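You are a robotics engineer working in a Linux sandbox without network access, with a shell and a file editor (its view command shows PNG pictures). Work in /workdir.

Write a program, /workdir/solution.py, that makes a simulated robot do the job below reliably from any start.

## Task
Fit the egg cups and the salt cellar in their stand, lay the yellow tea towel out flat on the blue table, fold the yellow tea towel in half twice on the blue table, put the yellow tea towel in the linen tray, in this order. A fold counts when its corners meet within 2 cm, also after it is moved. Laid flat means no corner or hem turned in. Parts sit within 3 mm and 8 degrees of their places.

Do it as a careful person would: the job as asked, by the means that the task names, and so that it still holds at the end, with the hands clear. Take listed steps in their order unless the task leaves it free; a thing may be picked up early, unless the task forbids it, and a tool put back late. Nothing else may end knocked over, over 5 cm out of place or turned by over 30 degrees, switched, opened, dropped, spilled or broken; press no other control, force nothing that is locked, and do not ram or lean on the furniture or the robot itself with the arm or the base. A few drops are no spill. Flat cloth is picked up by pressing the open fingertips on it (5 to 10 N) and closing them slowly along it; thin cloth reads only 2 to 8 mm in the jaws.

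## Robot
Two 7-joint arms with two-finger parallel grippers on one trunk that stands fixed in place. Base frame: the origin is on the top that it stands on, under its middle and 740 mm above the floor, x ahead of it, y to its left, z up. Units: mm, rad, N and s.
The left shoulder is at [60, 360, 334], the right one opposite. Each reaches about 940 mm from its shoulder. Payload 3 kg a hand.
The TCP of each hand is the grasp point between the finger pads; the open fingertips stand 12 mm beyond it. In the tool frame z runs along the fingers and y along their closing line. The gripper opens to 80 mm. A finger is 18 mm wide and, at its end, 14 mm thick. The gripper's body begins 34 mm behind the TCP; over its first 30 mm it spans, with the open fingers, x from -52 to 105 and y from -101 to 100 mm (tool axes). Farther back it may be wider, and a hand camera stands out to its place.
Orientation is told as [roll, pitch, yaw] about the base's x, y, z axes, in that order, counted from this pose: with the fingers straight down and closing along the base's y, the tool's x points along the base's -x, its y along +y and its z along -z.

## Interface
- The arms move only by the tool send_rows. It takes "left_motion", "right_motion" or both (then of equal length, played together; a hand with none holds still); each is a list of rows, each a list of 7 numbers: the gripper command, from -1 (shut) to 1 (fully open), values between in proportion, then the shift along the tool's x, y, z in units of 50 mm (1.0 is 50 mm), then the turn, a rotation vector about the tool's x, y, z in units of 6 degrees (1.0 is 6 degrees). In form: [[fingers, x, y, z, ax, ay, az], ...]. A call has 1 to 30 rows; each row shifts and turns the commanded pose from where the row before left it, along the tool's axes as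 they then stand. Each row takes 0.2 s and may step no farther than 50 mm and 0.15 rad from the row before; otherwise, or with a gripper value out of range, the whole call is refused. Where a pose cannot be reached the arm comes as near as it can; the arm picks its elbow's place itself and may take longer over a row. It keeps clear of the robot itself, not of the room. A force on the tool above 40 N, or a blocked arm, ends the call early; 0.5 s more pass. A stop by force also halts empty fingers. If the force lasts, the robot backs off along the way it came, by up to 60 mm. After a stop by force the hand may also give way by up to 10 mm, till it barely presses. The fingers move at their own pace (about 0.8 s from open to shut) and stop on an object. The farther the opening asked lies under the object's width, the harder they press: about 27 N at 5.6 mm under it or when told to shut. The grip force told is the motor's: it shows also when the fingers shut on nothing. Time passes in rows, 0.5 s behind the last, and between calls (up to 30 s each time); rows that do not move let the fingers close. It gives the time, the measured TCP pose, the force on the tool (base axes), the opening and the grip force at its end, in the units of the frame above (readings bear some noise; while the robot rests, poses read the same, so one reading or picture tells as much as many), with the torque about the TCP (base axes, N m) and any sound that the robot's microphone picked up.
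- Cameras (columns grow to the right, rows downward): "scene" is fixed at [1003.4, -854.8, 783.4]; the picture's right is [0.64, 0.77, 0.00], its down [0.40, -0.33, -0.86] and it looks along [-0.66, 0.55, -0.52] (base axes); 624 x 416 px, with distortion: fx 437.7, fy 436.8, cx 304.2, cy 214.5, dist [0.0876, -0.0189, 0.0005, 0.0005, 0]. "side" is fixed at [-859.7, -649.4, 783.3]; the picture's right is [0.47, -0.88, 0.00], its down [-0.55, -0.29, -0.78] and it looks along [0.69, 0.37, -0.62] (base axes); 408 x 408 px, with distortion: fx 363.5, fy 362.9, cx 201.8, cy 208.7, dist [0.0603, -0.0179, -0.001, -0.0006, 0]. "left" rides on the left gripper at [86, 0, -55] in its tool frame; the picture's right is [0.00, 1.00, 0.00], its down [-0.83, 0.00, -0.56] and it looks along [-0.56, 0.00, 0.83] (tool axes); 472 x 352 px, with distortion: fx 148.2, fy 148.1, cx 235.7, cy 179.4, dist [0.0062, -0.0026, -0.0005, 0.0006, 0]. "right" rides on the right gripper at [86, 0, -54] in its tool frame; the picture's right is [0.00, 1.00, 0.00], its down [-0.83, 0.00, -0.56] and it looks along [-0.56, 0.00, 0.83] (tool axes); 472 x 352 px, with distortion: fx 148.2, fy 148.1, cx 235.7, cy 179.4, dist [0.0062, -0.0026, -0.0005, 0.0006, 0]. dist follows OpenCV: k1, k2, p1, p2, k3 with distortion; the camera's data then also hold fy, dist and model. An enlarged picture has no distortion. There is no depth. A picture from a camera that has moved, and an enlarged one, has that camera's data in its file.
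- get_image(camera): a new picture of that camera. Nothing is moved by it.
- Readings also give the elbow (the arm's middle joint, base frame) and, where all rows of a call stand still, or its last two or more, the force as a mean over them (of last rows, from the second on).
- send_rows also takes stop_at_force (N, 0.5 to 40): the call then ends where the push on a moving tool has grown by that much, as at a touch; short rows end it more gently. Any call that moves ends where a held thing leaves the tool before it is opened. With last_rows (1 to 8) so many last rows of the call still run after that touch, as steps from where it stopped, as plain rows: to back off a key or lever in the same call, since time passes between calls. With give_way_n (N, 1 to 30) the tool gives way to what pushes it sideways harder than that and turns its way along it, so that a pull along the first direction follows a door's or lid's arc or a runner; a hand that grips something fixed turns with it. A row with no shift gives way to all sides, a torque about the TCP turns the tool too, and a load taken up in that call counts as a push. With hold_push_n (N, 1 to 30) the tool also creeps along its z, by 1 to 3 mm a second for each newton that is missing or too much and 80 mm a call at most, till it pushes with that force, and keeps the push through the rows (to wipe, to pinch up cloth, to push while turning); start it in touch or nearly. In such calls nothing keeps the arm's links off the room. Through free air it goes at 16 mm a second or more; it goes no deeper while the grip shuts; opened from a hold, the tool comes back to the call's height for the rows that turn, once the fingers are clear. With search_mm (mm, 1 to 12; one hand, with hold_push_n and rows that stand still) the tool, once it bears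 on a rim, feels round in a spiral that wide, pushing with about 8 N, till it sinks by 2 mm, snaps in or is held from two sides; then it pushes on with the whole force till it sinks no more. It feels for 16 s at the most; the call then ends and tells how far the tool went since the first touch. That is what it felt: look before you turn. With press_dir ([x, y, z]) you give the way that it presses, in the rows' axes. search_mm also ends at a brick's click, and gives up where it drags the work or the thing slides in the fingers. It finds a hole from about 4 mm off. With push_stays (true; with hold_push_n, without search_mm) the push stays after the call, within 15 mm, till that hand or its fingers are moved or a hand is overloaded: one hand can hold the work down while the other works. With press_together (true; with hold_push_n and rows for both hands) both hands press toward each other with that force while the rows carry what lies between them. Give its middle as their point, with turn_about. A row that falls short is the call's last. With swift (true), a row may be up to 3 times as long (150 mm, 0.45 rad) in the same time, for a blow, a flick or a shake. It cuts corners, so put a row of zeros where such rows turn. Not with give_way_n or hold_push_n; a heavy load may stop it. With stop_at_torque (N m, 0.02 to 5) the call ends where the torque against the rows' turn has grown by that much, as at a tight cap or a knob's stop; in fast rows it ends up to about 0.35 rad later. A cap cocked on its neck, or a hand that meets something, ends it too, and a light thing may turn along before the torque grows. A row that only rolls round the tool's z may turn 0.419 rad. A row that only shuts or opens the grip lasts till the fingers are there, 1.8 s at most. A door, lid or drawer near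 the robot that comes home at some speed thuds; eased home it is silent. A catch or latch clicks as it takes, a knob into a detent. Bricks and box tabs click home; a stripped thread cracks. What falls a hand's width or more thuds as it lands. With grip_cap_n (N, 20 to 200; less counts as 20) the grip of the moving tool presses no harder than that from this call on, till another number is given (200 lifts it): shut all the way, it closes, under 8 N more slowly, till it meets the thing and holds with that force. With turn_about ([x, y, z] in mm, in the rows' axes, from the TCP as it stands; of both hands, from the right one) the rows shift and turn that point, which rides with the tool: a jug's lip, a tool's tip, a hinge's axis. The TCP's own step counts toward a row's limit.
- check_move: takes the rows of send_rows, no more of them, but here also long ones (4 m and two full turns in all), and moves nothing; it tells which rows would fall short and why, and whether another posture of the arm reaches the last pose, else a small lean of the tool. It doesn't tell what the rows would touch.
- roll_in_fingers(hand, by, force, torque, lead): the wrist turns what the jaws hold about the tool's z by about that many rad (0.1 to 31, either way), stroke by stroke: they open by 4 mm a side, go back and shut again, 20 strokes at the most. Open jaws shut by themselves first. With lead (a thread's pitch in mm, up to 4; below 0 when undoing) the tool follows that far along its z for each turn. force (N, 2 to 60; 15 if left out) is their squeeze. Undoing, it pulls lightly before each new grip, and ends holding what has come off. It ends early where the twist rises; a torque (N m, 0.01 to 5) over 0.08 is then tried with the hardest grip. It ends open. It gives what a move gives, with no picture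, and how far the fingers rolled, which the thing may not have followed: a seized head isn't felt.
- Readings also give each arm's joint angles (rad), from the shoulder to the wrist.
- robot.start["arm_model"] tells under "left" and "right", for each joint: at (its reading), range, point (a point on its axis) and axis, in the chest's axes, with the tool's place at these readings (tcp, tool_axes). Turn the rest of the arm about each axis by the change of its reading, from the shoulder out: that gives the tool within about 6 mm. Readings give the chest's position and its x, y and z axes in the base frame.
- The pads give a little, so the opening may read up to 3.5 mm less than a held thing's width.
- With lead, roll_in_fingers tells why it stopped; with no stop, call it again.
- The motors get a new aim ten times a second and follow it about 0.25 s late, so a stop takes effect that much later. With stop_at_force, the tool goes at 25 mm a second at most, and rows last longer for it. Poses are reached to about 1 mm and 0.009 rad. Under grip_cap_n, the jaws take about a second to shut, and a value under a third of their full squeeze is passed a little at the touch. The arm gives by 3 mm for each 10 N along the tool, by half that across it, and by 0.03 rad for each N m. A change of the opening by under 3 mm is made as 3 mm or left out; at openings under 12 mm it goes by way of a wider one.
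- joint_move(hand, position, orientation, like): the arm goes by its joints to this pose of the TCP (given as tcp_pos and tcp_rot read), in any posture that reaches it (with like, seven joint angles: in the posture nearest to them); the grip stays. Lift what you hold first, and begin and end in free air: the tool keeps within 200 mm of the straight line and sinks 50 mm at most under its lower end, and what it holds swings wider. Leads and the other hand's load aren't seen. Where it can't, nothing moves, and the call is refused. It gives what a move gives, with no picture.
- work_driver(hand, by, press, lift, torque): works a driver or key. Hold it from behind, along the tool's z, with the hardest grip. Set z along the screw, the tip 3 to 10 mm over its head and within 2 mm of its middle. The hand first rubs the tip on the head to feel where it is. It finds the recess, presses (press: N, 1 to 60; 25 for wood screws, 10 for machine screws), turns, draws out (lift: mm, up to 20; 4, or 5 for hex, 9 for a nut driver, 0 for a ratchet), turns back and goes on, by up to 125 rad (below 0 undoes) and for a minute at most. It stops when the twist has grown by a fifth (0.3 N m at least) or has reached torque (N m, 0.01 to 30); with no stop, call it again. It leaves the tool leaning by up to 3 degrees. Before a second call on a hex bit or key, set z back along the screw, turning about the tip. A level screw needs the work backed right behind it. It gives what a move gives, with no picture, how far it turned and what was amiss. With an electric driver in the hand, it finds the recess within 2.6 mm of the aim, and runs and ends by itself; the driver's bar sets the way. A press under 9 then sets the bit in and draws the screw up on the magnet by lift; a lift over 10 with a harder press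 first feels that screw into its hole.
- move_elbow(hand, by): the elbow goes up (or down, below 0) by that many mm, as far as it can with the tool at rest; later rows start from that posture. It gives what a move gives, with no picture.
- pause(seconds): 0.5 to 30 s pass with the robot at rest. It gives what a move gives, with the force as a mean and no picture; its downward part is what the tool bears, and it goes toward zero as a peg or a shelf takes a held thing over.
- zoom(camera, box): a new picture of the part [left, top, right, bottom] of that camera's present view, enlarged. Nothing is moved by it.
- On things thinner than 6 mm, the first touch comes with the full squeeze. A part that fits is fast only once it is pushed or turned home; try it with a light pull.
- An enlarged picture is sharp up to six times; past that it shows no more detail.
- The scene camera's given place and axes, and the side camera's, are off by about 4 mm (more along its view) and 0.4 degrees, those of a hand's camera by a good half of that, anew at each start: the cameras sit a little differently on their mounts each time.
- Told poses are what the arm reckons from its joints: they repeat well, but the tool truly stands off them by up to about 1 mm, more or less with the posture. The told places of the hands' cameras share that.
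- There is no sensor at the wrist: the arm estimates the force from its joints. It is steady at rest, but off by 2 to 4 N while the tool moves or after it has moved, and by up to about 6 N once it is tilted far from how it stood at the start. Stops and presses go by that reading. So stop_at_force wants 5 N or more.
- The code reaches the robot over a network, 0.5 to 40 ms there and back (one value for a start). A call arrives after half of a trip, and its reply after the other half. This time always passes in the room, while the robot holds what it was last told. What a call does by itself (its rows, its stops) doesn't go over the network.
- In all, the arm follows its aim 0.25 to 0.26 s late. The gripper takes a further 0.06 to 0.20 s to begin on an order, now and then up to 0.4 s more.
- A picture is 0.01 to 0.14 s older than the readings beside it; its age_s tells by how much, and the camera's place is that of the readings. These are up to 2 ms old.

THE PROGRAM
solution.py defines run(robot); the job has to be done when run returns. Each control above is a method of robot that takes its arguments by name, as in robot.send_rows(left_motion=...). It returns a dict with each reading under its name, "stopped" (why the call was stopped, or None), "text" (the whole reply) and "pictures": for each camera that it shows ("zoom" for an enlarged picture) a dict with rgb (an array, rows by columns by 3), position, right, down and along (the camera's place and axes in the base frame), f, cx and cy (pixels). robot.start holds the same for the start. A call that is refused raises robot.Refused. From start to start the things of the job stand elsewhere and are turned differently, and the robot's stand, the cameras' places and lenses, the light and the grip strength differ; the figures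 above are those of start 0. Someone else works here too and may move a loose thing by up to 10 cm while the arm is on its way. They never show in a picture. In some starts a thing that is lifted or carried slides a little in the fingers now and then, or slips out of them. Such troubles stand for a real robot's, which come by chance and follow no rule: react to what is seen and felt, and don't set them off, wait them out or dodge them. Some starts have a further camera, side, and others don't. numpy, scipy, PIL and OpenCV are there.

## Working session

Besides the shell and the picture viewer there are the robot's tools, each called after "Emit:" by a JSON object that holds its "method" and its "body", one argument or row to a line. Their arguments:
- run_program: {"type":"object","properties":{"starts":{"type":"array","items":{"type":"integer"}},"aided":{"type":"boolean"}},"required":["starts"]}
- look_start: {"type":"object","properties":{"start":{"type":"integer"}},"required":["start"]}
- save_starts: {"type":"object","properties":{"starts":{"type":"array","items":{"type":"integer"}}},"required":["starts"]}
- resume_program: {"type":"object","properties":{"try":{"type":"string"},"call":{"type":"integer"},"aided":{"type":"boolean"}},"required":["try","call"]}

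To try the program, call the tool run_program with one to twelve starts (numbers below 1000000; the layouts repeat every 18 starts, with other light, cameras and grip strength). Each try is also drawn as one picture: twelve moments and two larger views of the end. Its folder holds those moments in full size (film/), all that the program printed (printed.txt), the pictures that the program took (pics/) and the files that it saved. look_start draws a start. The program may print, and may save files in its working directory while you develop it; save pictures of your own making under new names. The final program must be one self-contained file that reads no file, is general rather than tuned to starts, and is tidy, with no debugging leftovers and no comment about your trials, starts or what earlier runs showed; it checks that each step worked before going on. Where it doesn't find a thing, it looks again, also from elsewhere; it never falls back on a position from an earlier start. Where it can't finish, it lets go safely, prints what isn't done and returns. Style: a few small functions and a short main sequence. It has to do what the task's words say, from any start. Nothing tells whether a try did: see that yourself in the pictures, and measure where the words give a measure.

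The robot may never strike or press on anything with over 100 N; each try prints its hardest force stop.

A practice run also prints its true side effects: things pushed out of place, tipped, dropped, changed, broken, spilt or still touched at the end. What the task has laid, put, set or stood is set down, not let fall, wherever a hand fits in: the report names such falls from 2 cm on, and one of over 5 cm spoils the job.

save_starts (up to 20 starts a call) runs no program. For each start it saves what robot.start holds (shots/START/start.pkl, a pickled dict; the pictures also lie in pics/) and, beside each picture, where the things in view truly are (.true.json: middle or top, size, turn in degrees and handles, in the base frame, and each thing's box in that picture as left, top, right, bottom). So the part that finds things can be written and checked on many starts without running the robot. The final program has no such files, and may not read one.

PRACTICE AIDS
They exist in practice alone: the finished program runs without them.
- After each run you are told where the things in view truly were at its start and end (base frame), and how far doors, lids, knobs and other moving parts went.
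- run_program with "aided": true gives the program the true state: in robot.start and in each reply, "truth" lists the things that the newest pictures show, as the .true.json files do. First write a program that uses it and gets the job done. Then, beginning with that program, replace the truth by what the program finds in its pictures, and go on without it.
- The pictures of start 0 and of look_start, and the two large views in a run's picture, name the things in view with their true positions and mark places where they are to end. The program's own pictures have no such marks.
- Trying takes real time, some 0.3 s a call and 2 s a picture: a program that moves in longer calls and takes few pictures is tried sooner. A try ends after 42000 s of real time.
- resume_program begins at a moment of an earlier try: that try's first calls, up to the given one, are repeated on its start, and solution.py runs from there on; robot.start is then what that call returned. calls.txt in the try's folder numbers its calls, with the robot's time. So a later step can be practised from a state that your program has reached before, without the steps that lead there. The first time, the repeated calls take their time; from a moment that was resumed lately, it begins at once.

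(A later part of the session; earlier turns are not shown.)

```bash
cd /workdir/dev && cat parts/e2_parts.py parts/e3_fit.py parts/f1_tray.py
```

```text
# ---------------------------------------------------------------- seeing the cups and the salt cellar

def probe(view, grid, floor, offsets):
    """The colours at points set off from a grid: away from the camera, to its left and up. Also, where all are seen."""
    away = unit(grid - view.position[:2])[..., None, :]
    offsets = np.asarray(offsets, float)
    points = grid[..., None, :] + away * offsets[:, :1] + across(away) * offsets[:, 1:2]
    colour, seen = view.sample(lifted(points, floor + offsets[:, 2]))
    return colour, seen.all(-1)


def rings(radii, z, angles):
    return np.vstack([lifted(radius * heading(angles), z) for radius in radii])


def cup_score(view, grid, floor):
    """How much each point looks like the place of an egg cup: a white rim that is darker within."""
    colour, seen = probe(view, grid, floor, rings((17.5, 21.5, 26), 52, np.arange(12) * np.pi / 6))
    inner, rim, outer = np.split(colour, 3, axis=-2)
    paler = np.tanh(np.minimum(rim[..., 0] - inner[..., 0], length((rim - outer)[..., :2])) / 0.2)
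    return (paler.mean(-1) - paler.std(-1) / 2) * seen * (abs(rim[..., 1:].mean(-2)).max(-1) < 0.4)


def salt_score(view, grid, floor):
    """How much each point looks like the place of the salt cellar: a barrel, bluer than the table, under a metal cap."""
    barrel = [(-14, 0, 33), (-13, 0, 43), (-12, 0, 51), (-10, 7, 48), (-10, -7, 48), (-11, 8, 38), (-11, -8, 38)]
    beside = [(0, v, z) for v in (-19, 19) for z in (22, 32, 42)]
    foot_and_cap = [(-19, 0, 0), (-16, 9, 0), (-16, -9, 0), (-11, 0, 62), (-9, 6, 61), (-9, -6, 61)]
    colour, seen = probe(view, grid, floor, barrel + beside + foot_and_cap)
    around = colour[..., 7:, 1].reshape(*seen.shape, 4, 3).mean(-1).min(-1, keepdims=True)
    around = np.minimum(around, np.percentile(view.colour[..., 1], 20) + 0.1 + 0.3 * (floor > 0))
    return np.tanh((around - colour[..., :7, 1]).mean(-1) / 0.3) * seen


class Kind:
    """A kind of part: how it is told and how surely, where it is gripped, and the radii of its foot and its hole."""

    def __init__(self, name, score, doubt, height, grip, opening, foot, hole):
        self.name, self.score, self.doubt, self.height, self.grip = name, score, doubt, height, grip
        self.opening, self.foot, self.hole = opening, foot, hole

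    def find(self, view, grid, floor):
        """The points of a grid where such a part stands, each with its score; the plainest first."""
        scores = self.score(view, grid, floor)
        found = []
        while scores.max() > 0.45:
            near = length(grid - grid.reshape(-1, 2)[scores.argmax()])
            weights = np.maximum(0, scores - 0.85 * scores.max()) * (near < 15)
            found.append((scores.max(), (grid * weights[..., None]).sum((0, 1)) / weights.sum()))
            scores[near < 46] = 0
        return found

    def balls(self, xy, floor):
        radius = 24.0 if self is CUP else 16.0
        return np.array([(*xy, floor + z, radius) for z in (radius, self.height + 3 - radius)])


CUP = Kind("an egg cup", cup_score, doubt=4.5, height=52.0, grip=45.0, opening=66.0, foot=16.0, hole=17.5)
SALT = Kind("the salt cellar", salt_score, doubt=7.0, height=70.0, grip=62.0, opening=52.0, foot=12.5, hole=14.0)
STAND_TOP, HOLE_FLOOR = 16.0, 8.0


def round_edge(view, guess, reach, z, radius, spread, weights=None):
    """The middle of a round edge, told from its side toward the camera: by any change, or by these weights of colour."""
    grid = lattice(guess - reach, guess + reach, reach / 24)
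    colour, _ = probe(view, grid, z, rings((radius - 0.5, radius + 0.5), 0, np.pi + np.linspace(-spread, spread, 25)))
    change = np.subtract(*np.split(colour, 2, axis=-2))
    scores = np.tanh((length(change[..., :2]) if weights is None else change @ weights) / 0.15).mean(-1)
    return grid.reshape(-1, 2)[ndimage.gaussian_filter(scores, 1).argmax()]


def square(xy, reach, z):
    return lifted(xy + QUARTERS * reach, z)


def holes_of(stand, kind):
    centre, angle = stand
    return centre + turned(QUARTERS * 40 if kind is CUP else np.zeros((1, 2)), angle)


class Part:
    def __init__(self, kind, xy, floor=0.0):
        self.kind, self.xy, self.floor = kind, xy, floor


class Setting:
    """The stand, the parts that sit in it and those that do not, as far as the views show them."""

    def __init__(self, table, views, salt_seated):
        grid = table.at(lattice((-260, -615), (370, 200), 2.0))
        off_tray = lambda points: inside(table.of(points), *table.tray, TRAY_HALF) < -20
        *self.stand, plain = STAND.find(views, lambda g, _: (inside(table.of(g), 0, 0, TABLE_HALF) > 40) & off_tray(g))
        floor = np.where(inside(grid, *self.stand, STAND.half) > 0, HOLE_FLOOR, 0.0)[..., None]
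        parts = [Part(SALT, self.stand[0], HOLE_FLOOR)] if salt_seated else []
        for kind, count in ((CUP, 4), (SALT, 1 - salt_seated)):
            count += len(parts)
            sightings = [(score - length(xy - view.position[:2]) / 3000, xy)
                         for view in views for score, xy in kind.find(view, grid, floor)]
            for _, xy in sorted(sightings, key=lambda sighting: -sighting[0]):
                if len(parts) < count and off_tray(xy) and all(length(xy - p.xy) > 35 for p in parts):
                    seated = length(holes_of(self.stand, kind) - xy).min() < kind.doubt + 4
                    parts.append(Part(kind, xy, HOLE_FLOOR if seated else STAND_TOP * (inside(xy, *self.stand, STAND.half) > 0)))
        self.seated = [p for p in parts if p.floor == HOLE_FLOOR]
        self.loose = [p for p in parts if p.floor != HOLE_FLOOR]
        self.whole = plain > 0.3 and len(parts) == 5

    def things(self, but=None):
        return [p.kind.balls(p.xy, p.floor) for p in self.loose + self.seated if p is not but]

    def free_holes(self, kind):
        return [hole for hole in holes_of(self.stand, kind) if all(length(hole - p.xy) > 25 for p in self.seated)]


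def survey_parts(rig, table, first, salt_seated=False):
    """Looks at the parts from more and more sides, till all are found. Only a close look tells if the salt sits well."""
    rest(rig, table, "left")
    foot = table.of(SHOULDER["right"])
    way = angle_of(np.array([100.0, -200.0]) - foot)
    field = lifted(table.at([(x, y) for x in (-150, 380) for y in (-600, 0)]))
    views = []
    for turn in np.roll((0.0, -0.9, 1.2, 0.5, -0.45), first):
        if hover(rig, table, "right", foot + 310 * heading(way + turn), 380, way + turn + np.pi):
            views.append(look(rig, "right", field))
            setting = Setting(table, views, salt_seated)
            if setting.whole:
                return setting
    if not views:
        raise Trouble("the right arm cannot get over the parts")
    return Setting(table, views + fixed_views(rig, field), salt_seated)


# ---------------------------------------------------------------- fitting the parts in their stand

PITCHES = np.array([0.0, 0.2, -0.2, 0.4, -0.4, 0.6, -0.6, 0.8, -0.8, -1.0])
FITTING_PITCHES = 4
NEAREST_HOLE = 160.0


class Reach:
    """A way for a hand to come down on a point: its pose there, its posture above, and what that costs."""

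    def __init__(self, hand, low, joints, cost):
        self.hand, self.low, self.joints, self.cost = hand, low, joints, cost

    def approach(self, rig, table):
        rest(rig, table, OTHER[self.hand])
        if not travel(rig, table, self.hand, self.joints):
            return False
        self.low[3] = wrap(self.low[3], rig.aim[self.hand][3])
        return rig.can({self.hand: [self.low]})


def backed(low):
    """A pose above another, from which the fingers point at it."""
    return shifted(low, dz=80.0) - np.concatenate([85 * axes_of(low)[..., :2, 2], 0 * low[..., 2:]], -1)


def reaches(rig, table, hand, xy, z, things, slant=False, pitches=PITCHES):
    """For each pitch of the hand, the best way to come down on a point: straight down or, slanting, along the fingers."""
    low = np.array([pitched(xy, z, yaw, pitch) for pitch in pitches for yaw in YAWS])
    ways = np.stack([backed(low), low] if slant else [shifted(low, dz=80.0), low, backed(low)], 1)
    joints, costs = Space(table, hand, rest_posture(table, OTHER[hand]), things).best_postures(ways)
    costs = costs + np.nan_to_num(abs(joints[:, 6] - joints_of(rig, hand)[6])) + 15 * np.repeat(abs(pitches), len(YAWS))
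    best = costs.reshape(len(pitches), -1).argmin(1) + np.arange(len(pitches)) * len(YAWS)
    return [Reach(hand, low[k], joints[k], costs[k]) for k in best]


def free_spot(table, setting, part):
    """A bare place on the table that both hands reach with ease."""
    grid = lattice((100, -200), (320, 200), 10.0).reshape(-1, 2)
    others = [p.xy for p in setting.loose + setting.seated if p is not part] + [*holes_of(setting.stand, CUP)]
    room = np.minimum(length(grid[:, None] - table.of(others)).min(1), 30 - inside(grid, *table.tray, TRAY_HALF))
    return table.at(grid[np.argmin(length(grid - [200, -50]) + 5 * np.maximum(0, 130 - room))])


def choose_reaches(rig, table, setting, part, hole):
    """Ways to take a part and bring it to a hole or, if that is too awkward, to a free spot. The best come first."""
    kind, things, spot = part.kind, setting.things(part), free_spot(table, setting, part)
    options = []
    for hand in HANDS:
        idle = 8 * (length(joints_of(rig, hand) - rest_posture(table, hand)) < 0.2)
        takes = reaches(rig, table, hand, part.xy, part.floor + kind.grip, things, slant=True)
        if hole is not None:
            puts = reaches(rig, table, hand, hole, HOLE_FLOOR + kind.grip, things, pitches=PITCHES[:FITTING_PITCHES])
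            options += [(take.cost + put.cost + idle, take, put, True) for take, put in zip(takes, puts)]
        if length(spot - part.xy) > 40:
            puts = reaches(rig, table, hand, spot, kind.grip, things)
            options += [(take.cost + put.cost + idle + 40, take, put, False) for take, put in zip(takes, puts)]
    return [option[1:] for option in sorted(options, key=lambda option: option[0]) if option[0] < 160]


def look_closely(rig, hand, part, reach):
    """Where a part stands, if it is still within that reach of where it was seen."""
    view = look(rig, hand, square(part.xy, reach + 45, 30))
    found = part.kind.find(view, lattice(part.xy - reach, part.xy + reach, 0.6), part.floor)
    if not found:
        raise Trouble(f"{part.kind.name} is no longer where it was")
    return found[0][1]


def take_part(rig, part, reach):
    hand, low, high = reach.hand, reach.low, rig.aim[reach.hand]
    low[:2] = part.xy = look_closely(rig, hand, part, 28.0)
    rig.opening[hand] = part.kind.opening
    rig.go({hand: [shifted(low, *(-45 * axes_of(low)[:, 2]))]}, step=16.0)
    if rig.move({hand: [low]}, stop_at_force=10.0):
        raise Trouble(f"the fingers met something on their way to {part.kind.name}")
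    rig.grip([hand], 0.0)
    rig.go({hand: [shifted(low, dz=14), high]}, step=24.0)
    check_part(rig, hand)


def check_part(rig, hand):
    if rig.width(hand) < 15:
        raise Trouble("the part is not in the fingers")


def release_part(rig, hand, kind):
    """Opens the fingers and takes them up along their own line."""
    low = rig.aim[hand] = rig.measured(hand)
    rig.grip([hand], min(rig.width(hand) + 12, kind.opening))
    rig.go({hand: [shifted(low, dz=24), backed(low)]}, step=24.0)


def set_down(rig, hand, kind, low):
    """Lowers a part till it stands on whatever is under it."""
    rig.move({hand: [shifted(low, dz=14)]}, step=24.0, stop_at_force=12.0)
    rig.move({hand: [shifted(low, dz=-1)]}, step=3.0, stop_at_force=6.0)
    release_part(rig, hand, kind)


def refit_stand(rig, hand, setting):
    view = look(rig, hand, square(setting.stand[0], 90, STAND_TOP))
    centre, angle, plain = STAND.fit([view], *setting.stand)
    if plain < 0.25 or length(centre - setting.stand[0]) > 18:
        raise Trouble("the stand is no longer where it was")
    setting.stand = centre, angle
    return view


def nearest(points, xy):
    return points[np.argmin(length(points - xy))]


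def seat_part(rig, setting, kind, reach):
    """Brings the foot of the part over its hole, by seeing the two together, and lowers it in."""
    hand, low, hang = reach.hand, reach.low, kind.grip
    view = refit_stand(rig, hand, setting)
    hole = round_edge(view, nearest(holes_of(setting.stand, kind), low[:2]), 6.0, STAND_TOP, kind.hole, 2.2, [-1.0, 0.0, 0.0])
    tcp = rig.measured(hand)
    offset = round_edge(look(rig, hand, square(tcp[:2], 30, tcp[2] - hang)), tcp[:2], 8.0, tcp[2] - hang, kind.foot, 1.3) - tcp[:2]
    for attempt in range(4):
        rig.go({hand: [np.r_[hole - offset, STAND_TOP + hang + 10, low[3:]]]}, step=20.0)
        check_part(rig, hand)
        hole = round_edge(look(rig, hand, square(hole, 30, STAND_TOP)), hole, 3.0, STAND_TOP, kind.hole, 1.2, [-1.0, 0.0, 0.0])
        aim = np.r_[hole - offset + 1.2 * (attempt > 0) * heading(low[3] + 2.1 * attempt), STAND_TOP + hang + 3, low[3:]]
        rig.go({hand: [aim]}, step=4.0)
        rig.aim[hand] = rig.measured(hand)
        rig.move({hand: [aim, shifted(aim, dz=HOLE_FLOOR - STAND_TOP - 3.5)]}, step=2.0, stop_at_force=6.0)
        if rig.measured(hand)[2] - hang < HOLE_FLOOR + 3:
            break
    release_part(rig, hand, kind)
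    refit_stand(rig, hand, setting)
    part = Part(kind, nearest(holes_of(setting.stand, kind), hole), HOLE_FLOOR)
    seen = look_closely(rig, hand, part, 14.0)
    if length(seen - part.xy) < kind.doubt:
        setting.seated.append(part)
    else:
        setting.loose.insert(0, Part(kind, seen, STAND_TOP - 3))


def move_part(rig, table, setting, part, hole):
    """Takes a part to a hole or, with none or if it cannot go there directly, to a free spot."""
    for take, put, direct in choose_reaches(rig, table, setting, part, hole)[:8]:
        space = Space(table, take.hand, rest_posture(table, OTHER[take.hand]))
        if space.way(take.joints, put.joints) and take.approach(rig, table):
            break
    else:
        raise Trouble(f"no arm can get at {part.kind.name}")
    hand, kind = take.hand, part.kind
    take_part(rig, part, take)
    try:
        if not put.approach(rig, table):
            raise Trouble(f"the arm cannot bring {kind.name} to its place")
        check_part(rig, hand)
        if direct:
            setting.loose.remove(part)
            return seat_part(rig, setting, kind, put)
    except Trouble:
        if rig.holds(hand) and take.approach(rig, table):
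            set_down(rig, hand, kind, take.low)
        raise
    set_down(rig, hand, kind, put.low)
    part.xy, part.floor = put.low[:2], 0.0


def ease_stand(rig, table, setting):
    """Draws the stand a little away from an arm's foot, if its holes are too near that for any hand."""
    centre, angle = setting.stand
    foot = nearest(np.array([SHOULDER[h][:2] for h in HANDS]), centre)
    way = unit(centre - foot)
    shift = min(NEAREST_HOLE - length(holes_of(setting.stand, CUP) - foot).min(), 42 - table.eased)
    if shift < 8 or setting.seated:
        return
    for part in setting.loose:
        if inside(part.xy, centre + shift * way, angle, STAND.half) > -(35 if part.kind is CUP else 75):
            move_part(rig, table, setting, part, None)
    point = centre + 42 * heading(wrap(angle, angle_of(way), np.pi / 2))
    options = [r for h in HANDS for r in reaches(rig, table, h, point, STAND_TOP + 13, setting.things(), pitches=PITCHES[:1])]
    reach = next((r for r in sorted(options, key=lambda r: r.cost) if r.cost < 160 and r.approach(rig, table)), None)
    if reach:
        hand = reach.hand
        refit_stand(rig, hand, setting)
        rig.opening[hand] = 0.0
        rig.go({hand: [shifted(reach.low, dz=3)]}, step=16.0)
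        rig.press([hand], 3.0)
        rig.move({hand: [shifted(rig.aim[hand], *shift * way)]}, step=4.0)
        drawn = (rig.measured(hand) - reach.low)[:2]
        rig.rise([hand], 110, step=24.0)
        rig.grip([hand], CUP.opening)
        setting.stand, table.eased = (centre + drawn, angle), table.eased + length(drawn)
        refit_stand(rig, hand, setting)


def fill_stand(rig, table):
    """Fits all the parts, the cups first and beginning with the holes nearest to the right arm's foot."""
    setting = survey_parts(rig, table, 0)
    for attempt in range(1, 8):
        try:
            ease_stand(rig, table, setting)
            for _ in range(10):
                if not setting.loose:
                    break
                part = min(setting.loose, key=lambda p: (-p.floor, p.kind is SALT, length(p.xy - setting.stand[0])))
                hole = nearest(np.array(setting.free_holes(part.kind)), part.xy if part.floor else SHOULDER["right"][:2])
                move_part(rig, table, setting, part, hole)
        except Trouble as trouble:
            print("Looking again, because", trouble)
            for hand in HANDS:
                if rig.aim[hand][2] < 120:
                    release_part(rig, hand, CUP)
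        setting = survey_parts(rig, table, attempt // 2, any(p.kind is SALT for p in setting.seated))
        if len(setting.seated) == 5:
            table.stand, table.obstacles = setting.stand, np.vstack([table.obstacles, *setting.things()])
            return
    raise Trouble("not all the parts sit in their stand")


# ---------------------------------------------------------------- moving the tray

TRAY_ASIDE = np.array([180.0, 518.0, 0.0])
TRAY_FLOOR = 5.0


def see_tray(rig, table):
    """Looks down on the tray, from further places if it is not where it was."""
    centre, angle = table.tray
    for spot in (centre, (150.0, 380.0), (150.0, 150.0)):
        if hover(rig, table, "left", np.maximum(spot, (120, 0)), 350, -np.pi / 2):
            view = look(rig, "left", square(table.at(spot), 260, 15))
            found = TRAY.fit([view], table.at(centre), angle + table.angle)
            if found[2] < 0.6:
                found = TRAY.find([view], lambda grid, _: length(table.of(grid) - centre) < 170)
            if found[2] > 0.4:
                table.tray = table.of(found[0]), wrap(found[1] - table.angle, angle, np.pi)
                return view
    raise Trouble("the tray is not to be seen")


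def rim_poses(table, places):
    """The left hand's poses on the rim of a long side while the tray goes through places: x, y and turn."""
    options = []
    for turn, pitch, along in itertools.product((0.0, np.pi), (0.0, 0.15, -0.2, -0.4), (0.0, 40.0, 80.0)):
        points = table.at([place[:2] + turned((along, -113.0), place[2]) for place in places])
        yaws = places[:, 2] + table.angle + turn
        middles = bearing("left", points) - 0.785
        yaws = yaws + 2 * np.pi * np.round((middles - yaws).mean() / (2 * np.pi))
        poses = np.array([pitched(point, 29.0, yaw, pitch) for point, yaw in zip(points, yaws)])
        crowding = 45 - gap(hand_balls(poses[:, :3], axes_of(poses)), np.vstack([MAST_BALLS, foot_balls("left")]))
        cost = strain("left", poses) + np.maximum(0, crowding) + 200 * np.maximum(0, abs(yaws - middles) - 2.4)
        options.append((cost.max() + 20 * abs(pitch) + along / 10, poses))
    return min(options, key=lambda option: option[0])[1]


def slide_tray(rig, table, *places):
    """Takes the tray by its rim and slides it through places, as often as it takes to get it to the last one."""
    hand = "left"
    rest(rig, table, "right")
    for _ in range(5):
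        see_tray(rig, table)
        miss = np.r_[table.tray] - places[-1]
        if length(miss[:2]) < 9 and abs(miss[2]) < 0.06:
            return
        places = places if length(miss[:2]) > 60 else places[-1:]
        corners = np.array([np.r_[table.tray], *places])
        way = np.vstack([np.linspace(a, b, 4, endpoint=False) for a, b in zip(corners, corners[1:])] + [corners[-1]])
        poses = rim_poses(table, way)
        joints, costs = present_space(rig, table, hand).best_postures(shifted(poses[0], dz=100)[None, None])
        if not np.isfinite(costs[0]) or not travel(rig, table, hand, joints[0]):
            break
        poses[:, 3] += wrap(poses[0, 3], rig.aim[hand][3]) - poses[0, 3]
        rig.opening[hand] = 32.0
        rig.go({hand: [shifted(poses[0], dz=23)]}, step=18.0)
        if not rig.move({hand: [poses[0]]}, stop_at_force=10.0):
            rig.grip([hand], 0.0)
            if rig.holds(hand):
                rig.move({hand: list(poses[1:])}, step=16.0)
                table.tray = (way[k := length(poses - rig.aim[hand]).argmin(), :2], way[k, 2])
            rig.aim[hand] = rig.measured(hand)
            rig.grip([hand], 20.0)
        rig.rise([hand], 130, step=26.0)
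    raise Trouble("the tray cannot be brought to its place")
```

```bash
cd /workdir/dev && cat parts/f2_towel.py
```

```text
# ---------------------------------------------------------------- seeing the towel

TOWEL = np.array([350.0, 505.0])
FRONT, MIDDLE = TABLE_HALF[0], 100.0


class Patch:
    """The points of the table's frame that the towel covers. Corners go: near left, far left, far right, near right."""

    def __init__(self, grid, mask, colour):
        self.points = grid[mask]
        self.area = mask.sum() * (grid[1, 0, 0] - grid[0, 0, 0]) ** 2
        if self.area < 1500:
            raise Trouble("the towel is not to be seen")
        self.edge = grid[mask & ~ndimage.binary_erosion(mask)]
        self.tips = np.array([self.farthest(way) for way in QUARTERS])
        self.turn = angle_of(across(self.tips[2:].sum(0) - self.tips[:2].sum(0)))
        self.corners = np.array([self.corner(tip, way) for tip, way in zip(self.tips, QUARTERS)])
        self.near, self.far = self.corners[[0, 3]].mean(0), self.corners[[1, 2]].mean(0)
        slope = np.dot(np.dstack(np.gradient(ndimage.gaussian_filter(colour[..., 1], 1)))[mask], [1, 1j])
        self.weave = slope ** 4 / np.maximum(abs(slope), 1e-6) ** 2

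    def farthest(self, way, foot=None):
        """The end that lies farthest along a way; given an arm's foot, within that arm's reach."""
        beyond = 0.0 if foot is None else np.maximum(0, abs(length(self.edge - foot) - 470) - 280)
        return self.edge[np.argmax(self.edge @ unit(way) - 3 * beyond)]

    def corner(self, tip, way):
        """Where the two edges beside a tip would meet."""
        local = turned(self.edge - tip, -self.turn) * way
        beside = (local > -20) & (abs(local[:, ::-1] + 55) < 30)
        return tip + turned(way * (local * beside).sum(0) / np.maximum(beside.sum(0), 1), self.turn)

    def inward(self, tip):
        return unit(self.points[length(self.points - tip) < 50].mean(0) - tip)

    def runs_along(self, point, way):
        """How well the checks round a point run along that way."""
        return (self.weave[length(self.points - point) < 50].sum() * np.exp(-4j * angle_of(way))).real

    def misfit(self, size):
        """How far the corners lie from those of such a rectangle."""
        corners, ideal = self.corners - self.corners.mean(0), QUARTERS * size / 2
        turn = np.arctan2((across(ideal) * corners).sum(), (ideal * corners).sum())
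        return length(turned(ideal, turn) - corners).max()

    def is_flat(self):
        whole = length(self.tips - self.corners).max() < 8 and self.area > 0.96 * TOWEL.prod()
        return whole and self.misfit(TOWEL) < 9 and self.tips[:, 0].max() < FRONT - 4


def towel_on_table(rig, table, hands=HANDS):
    """The towel, as those hands see it from where they are."""
    views = []
    for h in hands:
        y = table.of(rig.aim[h])[1]
        field = [(x, y + SIDE[h] * dy) for x in (-110, 400) for dy in (-215 if len(hands) > 1 else -290, 150)]
        views.append(look(rig, h, lifted(table.at(field))))
        views[-1].position[:2] -= turned(rig.camera_error[h], rig.aim[h][3])
    grid = lattice((-160, -330), (FRONT - 1, 560), 2.0)
    colour, seen = top_view(views, lifted(table.at(grid), 3.0))
    free = seen & (inside(grid, *table.tray, TRAY_HALF) < -5) & (inside(table.at(grid), *table.stand, STAND.half) < -8)
    yellow = (free & (colour[..., 1] > 0.6) & (colour[..., 2] > 0.25)).astype(np.uint8)
    cloth = (free & (colour[..., 1] > 0.25)).astype(np.uint8) & cv2.dilate(yellow, disc(14))
    return Patch(grid, main_part(cv2.morphologyEx(cloth, cv2.MORPH_OPEN, disc(1)), yellow), colour)


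def check_cameras(rig, table):
    """Finds how far off the hands' cameras see the towel under them, from two looks with a quarter turn between."""
    first = dict(rig.aim)
    windows = {h: lifted(lattice(p[:2] - 60, p[:2] + 60, 1.0), 3.0) for h, p in first.items()}

    def checks():
        return {h: look(rig, h, w[::20, ::20].reshape(-1, 3)).sample(w)[0][..., 1].copy() for h, w in windows.items()}

    before = checks()
    rig.go({h: [table.pose(h, table.of(p), p[2], p[3] - table.angle + np.pi / 2)] for h, p in first.items()})
    for h, after in checks().items():
        match = cv2.matchTemplate(after, before[h][14:-14, 14:-14], cv2.TM_CCOEFF_NORMED)
        weights = np.maximum(0, match - match.max() + 0.02)
        shift = turned(np.array(ndimage.center_of_mass(weights)) - 14, -first[h][3])
        if match.max() > 0.7:
            rig.camera_error[h] = -(shift + across(shift)) / 2
    rig.go({h: [p] for h, p in first.items()})


def survey(rig, table, hands=HANDS, middle=MIDDLE):
    """Looks down on the towel from over its two ends."""
    lift(rig, table, hands, 130)
    goals = {h: table.pose(h, (190, middle + 215 * SIDE[h]), 300, -SIDE[h] * np.pi / 2) for h in hands}
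    for h in hands:
        if length(rig.aim[h][:2] - goals[h][:2]) > 450:
            hover(rig, table, h, table.of(goals[h]), 300, -SIDE[h] * np.pi / 2)
    rig.go({h: [goal] for h, goal in goals.items()})
    rig.raise_elbows(hands)
    for h in hands:
        straighten(rig, table, h)
    return towel_on_table(rig, table, hands)


def towel_in_heap(rig, table):
    """The towel as the right hand sees it beside the table."""
    grid = lattice((-400, -1300), (420, -450), 3.0)
    colour, seen = look(rig, "right").sample(lifted(table.at(grid), 6.0))
    colour = colour - np.median(colour[seen], axis=0) * [0, 1, 1]
    yellow = (seen & (colour[..., 1] > 0.05) & (colour[..., 2] > 0.2)).astype(np.uint8)
    yellow = cv2.morphologyEx(yellow, cv2.MORPH_OPEN, disc(1))
    return Patch(grid, main_part(cv2.morphologyEx(yellow, cv2.MORPH_CLOSE, disc(6)), yellow), colour)


# ---------------------------------------------------------------- handling the towel

def pinch(rig, table, spots, opening, layers=1, roll=0.0, sweep=0.0, wary=False):
    """Presses the open fingertips on the cloth, closes them slowly and lifts it a little. Tells which hands missed.

    Each hand has a spot: its point, and the way along which it closes. With roll, the finger that this way
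    points from is the lower one; with sweep, the other one does that much more of the closing. Fingers that have
    shut while rubbing on the table often hold feebly, and are shut anew just above it.
    """
    poses, drift = {}, {}
    for h, (point, way) in spots.items():
        yaw = wrap(angle_of(way) + np.pi / 2, rig.aim[h][3] - table.angle, np.pi)
        poses[h] = table.pose(h, point, 15, yaw)
        poses[h][2] = tip_drop(poses[h]) + 3.0 + 1.2 * layers
        poses[h][4:] += roll * way @ table.axes
        drift[h] = lifted(sweep / 2 * way @ table.axes)
        rig.opening[h] = opening
    rig.go({h: [shifted(p, dz=85)] for h, p in poses.items()})
    rig.raise_elbows(poses)
    if wary:
        rig.move({h: [p] for h, p in poses.items()}, stop_at_force=10.0)
    else:
        rig.go({h: [shifted(p, dz=25)] for h, p in poses.items()}, step=20.0)
        rig.move({h: [p] for h, p in poses.items()}, step=6.0)
    rig.press(poses)
    rig.jaws(dict.fromkeys(poses, [*np.linspace(opening, 12, 7)[1:], 0, 0]), drift)
    rig.rise(poses, 3)
    slack = [h for h in poses if rig.width(h) > 1.2 and not rig.holds(h, 15.0)]
    if slack:
        rig.jaws({h: [rig.width(h) + 4.5] for h in slack})
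        rig.grip(slack, 0.0)
    rig.rise(poses, 39)
    return [h for h in poses if not rig.holds(h, 2.8)]


def pinch_tip(rig, table, hand, patch, tip, depth=22.0, opening=50.0):
    """Takes a pointed end of the towel between the fingers."""
    inward = patch.inward(tip)
    point = np.minimum(tip + depth * inward, (FRONT - 12, table.tray[0][1] - TRAY_HALF[1] - 48))
    rig.opening[hand] = opening
    rig.go({hand: [table.pose(hand, point, 130, table.facing(hand, point, angle_of(inward)))]})
    return not pinch(rig, table, {hand: (point, across(inward))}, opening)


def take_tip(rig, table, hand, way, depth, opening, patch=None, middle=MIDDLE):
    """Takes the end of the towel that lies farthest along a way, a little deeper after each miss."""
    for attempt in range(4):
        patch = patch if patch and not attempt else survey(rig, table, [hand], middle)
        if pinch_tip(rig, table, hand, patch, patch.farthest(way, table.of(SHOULDER[hand])), depth + 4 * attempt, opening):
            return
        let_go(rig, table, [hand])
    raise Trouble("a corner of the towel cannot be picked up")


def hold(rig, table):
    """The middle, the span and the turn of the line between the hands."""
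    left, right = table.of(rig.aim["left"]), table.of(rig.aim["right"])
    return (left + right) / 2, length(left - right), wrap(angle_of(left - right) - np.pi / 2)


def check_hold(rig, hands=HANDS):
    if not all(rig.holds(h) for h in hands):
        raise Trouble("the towel slipped out of the fingers")


def stretch(rig, table, most):
    """Draws the hands apart till the towel is taut. Tells their span."""
    centre, span, turn = hold(rig, table)
    z = rig.aim["left"][2]
    rig.move({h: [p] for h, p in table.pair(centre, span + 10, z, turn).items()}, step=3.0)
    rig.move({h: [p] for h, p in table.pair(centre, most, z, turn).items()}, step=10.0, stop_at_force=6.0)
    check_hold(rig)
    return hold(rig, table)[1]


def lay(rig, table, span, profile, y=MIDDLE, step=32.0):
    """Takes the hands, side by side, through a list of x and z."""
    follow(rig, [table.pair(np.array([x, y]), span, z) for x, z in profile], step)
    check_hold(rig)


def let_go(rig, table, hands=HANDS, opening=40.0, away=(0.0, 0.0)):
    """Lowers the hands that hold the towel, opens them, draws them away and lifts them."""
    held = [h for h in hands if rig.holds(h) and rig.aim[h][2] > 46]
    if held:
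        rig.go({h: [np.r_[p[:3], rig.aim[h][3], p[4:]]] for h in held
                for p in [table.pose(h, table.of(rig.aim[h]), 45, rig.aim[h][3] - table.angle)]}, step=30.0)
    rig.grip(hands, opening)
    if any(away):
        rig.shift(hands, *np.array(away) @ table.axes, 15, step=24.0)
    lift(rig, table, hands, 130)


# ---------------------------------------------------------------- laying the towel out

def fetch_towel(rig, table):
    """Takes the towel from its heap, by the end that is nearest to the blue table, and draws it onto that."""
    hand = "right"
    foot = table.of(SHOULDER[hand])
    for attempt in range(6):
        spot = np.array([20.0 - 60 * (attempt % 3), -830.0])
        if not hover(rig, table, hand, spot, 330, angle_of(spot - foot)):
            continue
        heap = towel_in_heap(rig, table)
        from_middle = heap.edge - heap.points.mean(0)
        awkward = np.maximum(0, abs(length(heap.edge - foot) - 450) - 220)
        tip = heap.edge[np.argmax(length(from_middle) + 0.6 * from_middle @ unit((1.0, 1.0)) - 3 * awkward)]
        inward = heap.inward(tip)
        point = tip + (24 + 8 * attempt) * inward
        radial = angle_of(point - foot)
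        yaw = radial + np.clip(wrap(angle_of(inward) - radial, 0, np.pi), -0.6, 0.6)
        rig.go({hand: [table.pose(hand, point, 170, yaw)]})
        if not pinch(rig, table, {hand: (point, across(heading(yaw)))}, 56.0, layers=2, wary=True) and carry_over(rig, table):
            return let_go(rig, table, [hand], 80.0, (-45.0, 0.0))
        rig.grip([hand], 56.0)
        lift(rig, table, [hand], 200)
    raise Trouble("the towel cannot be picked up")


def carry_over(rig, table):
    """Lifts the towel clear of everything, and draws it over the front edge. Tells whether it came off its heap."""
    hand = "right"
    out, radius = heading(bearing(hand, rig.aim[hand])), length(rig.aim[hand][:2] - SHOULDER[hand][:2])
    lift(rig, table, [hand], 200)
    rig.go({hand: [pose(SHOULDER[hand][:2] + out * r, z, rig.aim[hand][3], out * lean)
                   for r, z, lean in ((max(340, radius - 60), 480, 0.1), (400, 740, 0.5))]})
    if not rig.holds(hand):
        return False
    rig.raise_elbows([hand])
    swing(rig, hand, table.pose(hand, (FRONT + 45, -70), 700, 1.2, True), 440, 750)
    rig.go({hand: [table.pose(hand, xy, z, 1.2, z > 100) for xy, z in
                   (((FRONT + 55, 120), 450), ((FRONT + 50, 150), 330), ((60, 50), 300), ((25, 40), 130))]}, step=42.0)
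    check_hold(rig, [hand])
    return True


def hold_corners(rig, table, patch, way):
    """Gets opposite corners into the hands and tells their span: the hanging towel's lowest point is always a corner."""
    for attempt in range(4):
        rig.go({"right": [table.pose("right", (230, -260), 330, np.pi / 2, True)]})
        take_tip(rig, table, "left", way, 22.0, 50.0, patch, 0.0)
        lift(rig, table, ["left"], 150)
        rig.go({"left": [table.pose("left", xy, z, -1.0, True) for xy, z in (((200, 60), 480), ((230, -40), 670))]})
        rig.raise_elbows(["left"])
        rig.go({"left": [table.pose("left", xy, z, -1.0, True) for xy, z in (((235, -50), 610), ((130, 350), 340))]}, 40.0)
        check_hold(rig, ["left"])
        take_tip(rig, table, "right", (0.25, -1.0), 22.0, 50.0, middle=235.0)
        lift(rig, table, ["right"], 120)
        follow(rig, [table.pair(np.array([190.0, MIDDLE]), 380, 370)])
        rig.raise_elbows()
        span = stretch(rig, table, 585)
        if span > 555:
            return span
        lay(rig, table, span - 20, [(70, 370), (90, 300), (300, 110)])
        let_go(rig, table)
        patch, way = survey(rig, table), (-1.0, 0.5 - attempt % 2)
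    raise Trouble("two corners of the towel cannot be got")


def drop_end(rig, table, hand):
    rig.shift([hand], *np.array([-10.0, -25.0 * SIDE[hand]]) @ table.axes, -25)
    let_go(rig, table, [hand])


def hold_long_edge(rig, table, span):
    """Lays the towel down as it hangs from its diagonal, and takes the upper of its two flaps by the long edge."""
    lay(rig, table, span - 12, [(60, 355), (85, 300), (210, 170), (325, 75)])
    rig.raise_elbows()
    drop_end(rig, table, "left")
    patch = survey(rig, table, ["left"], 40.0)
    ways = {h: (-0.9, 0.45 * SIDE[h]) for h in HANDS}
    tips = {h: patch.farthest(ways[h]) for h in HANDS}
    ends = {"left": patch.farthest((0.3, 1.0)), "right": table.of(rig.aim["right"])}
    overlap = (tips["left"] + tips["right"]) / 2 + [150, 0]
    if max(HANDS, key=lambda h: patch.runs_along(overlap, ends[h] - tips[h])) == "left":
        take_tip(rig, table, "left", ways["left"], 33.0, 44.0, patch, 40.0)
    else:
        take_tip(rig, table, "left", (0.3, 1.0), 22.0, 50.0, patch)
        drop_end(rig, table, "right")
        take_tip(rig, table, "right", ways["right"], 33.0, 44.0)
    check_hold(rig)


def lay_out(rig, table, inward):
    """Lets the towel hang from the long edge between the hands, and lays it down by drawing it along."""
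    lift(rig, table, HANDS, 90)
    follow(rig, [table.pair(np.array([200.0, MIDDLE]), min(hold(rig, table)[1], 430), 390)])
    rig.raise_elbows()
    span = stretch(rig, table, 496) - 14
    if span < 420:
        raise Trouble("the hands do not hold the long edge of the towel")
    if inward:
        lay(rig, table, span, [(FRONT + 50, 390), (FRONT + 50, 190), (FRONT - 15, 165), (85, 60), (40, 30), (25, 22)])
    else:
        lay(rig, table, span, [(0, 390), (-20, 355), (30, 318), (292, 50), (320, 22)])
    smooth_out(rig, table, np.array([-1.0 if inward else 1.0, 0.0]))


def smooth_out(rig, table, way):
    """Lets go of the corners and rubs their hems outward."""
    way = way @ table.axes
    rig.move({h: [np.r_[rig.aim[h][:2], tip_drop(rig.aim[h]) + 4, rig.aim[h][3:]]] for h in HANDS}, step=3.0)
    rig.grip(HANDS, 30.0)
    rig.press(HANDS, 1.8)
    rig.move({h: [shifted(p, *way * by) for by in (-14, 18)] for h, p in rig.aim.items()}, step=7.0)
    rig.rise(HANDS, 30)


def pinch_corners(rig, table, patch, far):
    """Takes the two near or the two far corners. A hand that misses looks again and tries a little farther in."""
    ends = dict(zip(HANDS, (1, 2) if far else (0, 3)))
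    along = unit(patch.tips[ends["right"]] - patch.tips[ends["left"]])
    inward, hands = across(along) * (-1 if far else 1), HANDS
    for deeper in (0, 4, 8, 12):
        spots = {h: (patch.tips[ends[h]] + SIDE[h] * along * (14 + deeper) + inward * (21 + deeper), inward) for h in hands}
        rig.go({h: [table.pose(h, spots[h][0], 130, angle_of(along * SIDE[h]))] for h in hands})
        hands = pinch(rig, table, spots, 50.0, roll=0.025)
        if not hands:
            return
        let_go(rig, table, hands)
        patch = survey(rig, table, hands)
    raise Trouble("the corners of the towel cannot be picked up")


def flatten(rig, table, patch, way):
    """Lays the towel out flat, however it lies on the table."""
    if patch.area < 0.85 * TOWEL.prod() or patch.misfit(TOWEL) > 45:
        hold_long_edge(rig, table, hold_corners(rig, table, patch, way))
        lay_out(rig, table, True)
    for attempt in range(7):
        patch = survey(rig, table)
        if patch.is_flat():
            return patch
        if patch.area < 0.8 * TOWEL.prod() or attempt == 6:
            break
        pinch_corners(rig, table, patch, far=attempt % 2 == 0)
        lay_out(rig, table, inward=attempt % 2 == 1)
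    raise Trouble("the towel does not lie flat")


# ---------------------------------------------------------------- folding the towel and putting it away

FOLD_MIDDLE = 28.0
CLOSING = [70, 60, 50, 40, 30, 20, 12, 0, 0]


def pinch_middle(rig, table, patch):
    """Takes the flat towel by the line that halves it, with the left hand near and the right one far."""
    ends, way, hands = {"left": patch.near, "right": patch.far}, unit(patch.far - patch.near), HANDS
    follow(rig, [table.pair((patch.near + patch.far) / 2, TOWEL[0] - 28, 200, turn) for turn in (0.4, 0.8, 1.2, 1.57)])
    for inset in (14, 18, 22):
        hands = pinch(rig, table, {h: (ends[h] + SIDE[h] * inset * way, across(way)) for h in hands}, 58.0)
        if not hands:
            return
        let_go(rig, table, hands, 58.0)
    raise Trouble("the towel cannot be picked up by its middle")


def lay_hanging(rig, table, drop, end):
    """Lifts the towel, which hangs that far, out beyond the front edge and draws it in over that, to that point."""
    centre, span, turn = hold(rig, table)
    follow(rig, [table.pair(centre, span + 2, z, turn) for z in (drop / 2, drop + 45)])
    rig.raise_elbows()
    (x, y), out = end, np.array([FRONT + 55, end[1]])
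    follow(rig, [table.pair(centre + (out - centre) * k * k, span + 2, drop + 45, turn * (1 - k))
                 for k in np.linspace(0, 1, 7)[1:]], 40.0)
    rig.raise_elbows()
    check_hold(rig)
    lay(rig, table, span + 2, [(out[0], drop * 0.53), (FRONT - 10, drop * 0.43), (x + 70, 55), (x + 20, 30), (x, 22)], y, 28.0)
    rig.grip(HANDS, 22.0)
    rig.shift(HANDS, *np.array([-36.0, 0.0]) @ table.axes, 14, step=10.0)


def fold_once(rig, table, patch):
    """Folds the flat towel. The fold ends as its near edge, and its open edge stands a little over the table's."""
    pinch_middle(rig, table, patch)
    lay_hanging(rig, table, TOWEL[1] / 2, (FRONT - 205, FOLD_MIDDLE))
    patch = survey(rig, table, middle=FOLD_MIDDLE + 10)
    if patch.misfit(np.array([222.0, TOWEL[0]])) > 10:
        raise Trouble("the first fold is not true")
    return patch


def edge_pose(table, x, y, z, opening):
    """A pose of the right hand from beyond the front edge, with the tip of its lower finger at that point."""
    xy = table.at((FRONT + x, y))
    p = pose(xy, z, wrist_yaw("right", xy, np.pi / 2 + table.angle), -0.8 * table.axes[0])
    return shifted(p, *axes_of(p) @ [0.0, opening / 2, -12.0])


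def grip_edge(rig, table, y):
    """Takes both layers of the edge that stands over, by their faces."""
    hand = "right"
    joints, costs = present_space(rig, table, hand).best_postures(edge_pose(table, 30, y, 90, 80)[None, None])
    if not np.isfinite(costs[0]) or not travel(rig, table, hand, joints[0]):
        raise Trouble("the right arm cannot get to the table's edge")
    rig.opening[hand] = 80.0
    rig.go({hand: [edge_pose(table, 62, y, 15, 80)]})
    rig.go({hand: [edge_pose(table, x, y, -38, 80) for x in (50, 10)]}, step=15.0)
    rig.go({hand: [edge_pose(table, 10, y, 5, 80)]}, step=6.0)
    rig.jaws({hand: CLOSING}, {hand: axes_of(rig.aim[hand])[:, 1] / 2})
    check_hold(rig, [hand])


def fold_again(rig, table, patch):
    """Folds the doubled towel. A pinch would miss its lower layer, so a ridge is first raised in both from the edge."""
    way, y = unit(patch.far - patch.near), patch.far[1]
    near = patch.near + 13 * way
    rig.go({"right": [table.pose("right", (260, y - 260), 300, np.pi / 2)], "left": [table.pose("left", near, 200, 0.0)]})
    rig.go({"left": [table.pose("left", near, 100, 0.0)]})
    grip_edge(rig, table, y)
    if all(pinch(rig, table, {"left": (near + deeper * way, across(way))}, 58.0, layers=2) for deeper in (0, 4, 8)):
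        raise Trouble("the fold cannot be picked up")
    held = rig.aim["left"]
    rig.go({"right": [edge_pose(table, x, y, 37, 0) for x in (2, -25)],
            "left": [pitched(held[:2] + x * table.axes[0], held[2] - 3, held[3], 0.08) for x in (-7, -35)]}, step=12.0)
    rig.grip(["right"], 24.0)
    rig.shift(["right"], *50 * table.axes[0], 8, step=15.0)
    near = table.of(rig.aim["left"])
    way = unit((FRONT - 25, y) - near)
    ridge = table.pair(near + 111 * way, 222, 26, angle_of(way) + np.pi / 2)["right"]
    rig.opening["right"] = 80.0
    rig.go({"right": [edge_pose(table, 30, y, 90, 0), shifted(ridge, *20 * table.axes[0], 54)]})
    rig.go({"right": [ridge]}, step=20.0)
    rig.jaws({"right": CLOSING})
    rig.shift(["right"], dz=25)
    check_hold(rig)
    lay_hanging(rig, table, TOWEL[0] / 2, (FRONT - 165, MIDDLE))
    patch = survey(rig, table)
    if patch.misfit(TOWEL / 2) > 10:
        raise Trouble("the second fold is not true")
    return patch


def pinch_fold(rig, table, patch):
    """Takes the folded towel by the ends of its fold, which is its near edge; the upper finger keeps the top layer taut."""
    along = unit(patch.corners[3] - patch.corners[0])
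    inward = across(along)
    spots = {}
    for h, corner, inset in zip(HANDS, patch.corners[[0, 3]], (26, -14)):
        point = corner + along * inset
        beside = patch.edge[abs((patch.edge - point) @ along) < 10]
        spots[h] = (point + inward * (((beside - point) @ inward).min() + 13), inward)
    rig.go({h: [table.pose(h, spots[h][0], 130, angle_of(along * SIDE[h]))] for h in HANDS})
    return not pinch(rig, table, spots, 42.0, layers=4, roll=0.09, sweep=-1.5)


def load_tray(rig, table, patch):
    """Brings the tray up behind the folded towel and draws that in over the rim."""
    along = unit(patch.corners[0] - patch.corners[3])
    beside = np.r_[patch.near + across(along) * (TRAY_HALF[1] + 38), angle_of(along)]
    slide_tray(rig, table, (165.0, 455.0, 0.4), (110.0, 445.0, np.pi / 2), (70.0, 410.0, np.pi / 2), beside)
    for _ in range(3):
        patch = survey(rig, table)
        if patch.misfit(TOWEL / 2) > 12:
            raise Trouble("the towel is no longer folded true")
        if pinch_fold(rig, table, patch):
            break
        let_go(rig, table, opening=24.0)
    check_hold(rig)
    centre, angle = table.tray
    span = hold(rig, table)[1] + 2
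    follow(rig, [table.pair(centre + turned((-6.0, inward), angle), span, z, angle - np.pi / 2)
                 for inward, z in ((-140, 85), (-80, 95), (20, 70), (60, 45), (78, 28))], 20.0)
    check_hold(rig)
    rig.grip(HANDS, 22.0)
    rig.rise(HANDS, 100)


def towel_in_tray(rig, table):
    """The points in and round the tray where the towel's yellow shows."""
    rest(rig, table, "right")
    view = see_tray(rig, table)
    grid = table.tray[0] + turned(lattice(-TRAY_HALF - 60, TRAY_HALF + 60, 2.0), table.tray[1])
    colour, seen = top_view([view], lifted(table.at(grid), 14.0))
    yellow = cv2.morphologyEx((seen & (colour[..., 1] > 0.6) & (colour[..., 2] > 0.5)).astype(np.uint8), cv2.MORPH_OPEN, disc(2))
    return grid[yellow > 0]


def check_tray(rig, table):
    depths = inside(towel_in_tray(rig, table), *table.tray, TRAY_HALF)
    if (depths > 0).sum() < 1500 or (depths < 4).sum() > 60:
        raise Trouble("the towel does not lie within the tray")


def empty_tray(rig, table):
    """Draws the towel out of the tray, if it is there, and leaves it on the table."""
    for _ in range(3):
        points = towel_in_tray(rig, table)
        points = points[inside(points, *table.tray, TRAY_HALF) > 35]
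        if len(points) < 100:
            return
        point = nearest(points, points.mean(0))
        rig.go({"left": [table.pose("left", point, 170, -np.pi / 2)]})
        if not pinch(rig, table, {"left": (point, np.array([1.0, 0.0]))}, 50.0, layers=6, wary=True):
            rig.go({"left": [table.pose("left", xy, z, -np.pi / 2, True) for xy, z in ((point, 480), ((290, -60), 480), ((290, -60), 130))]})
        let_go(rig, table, ["left"])
```

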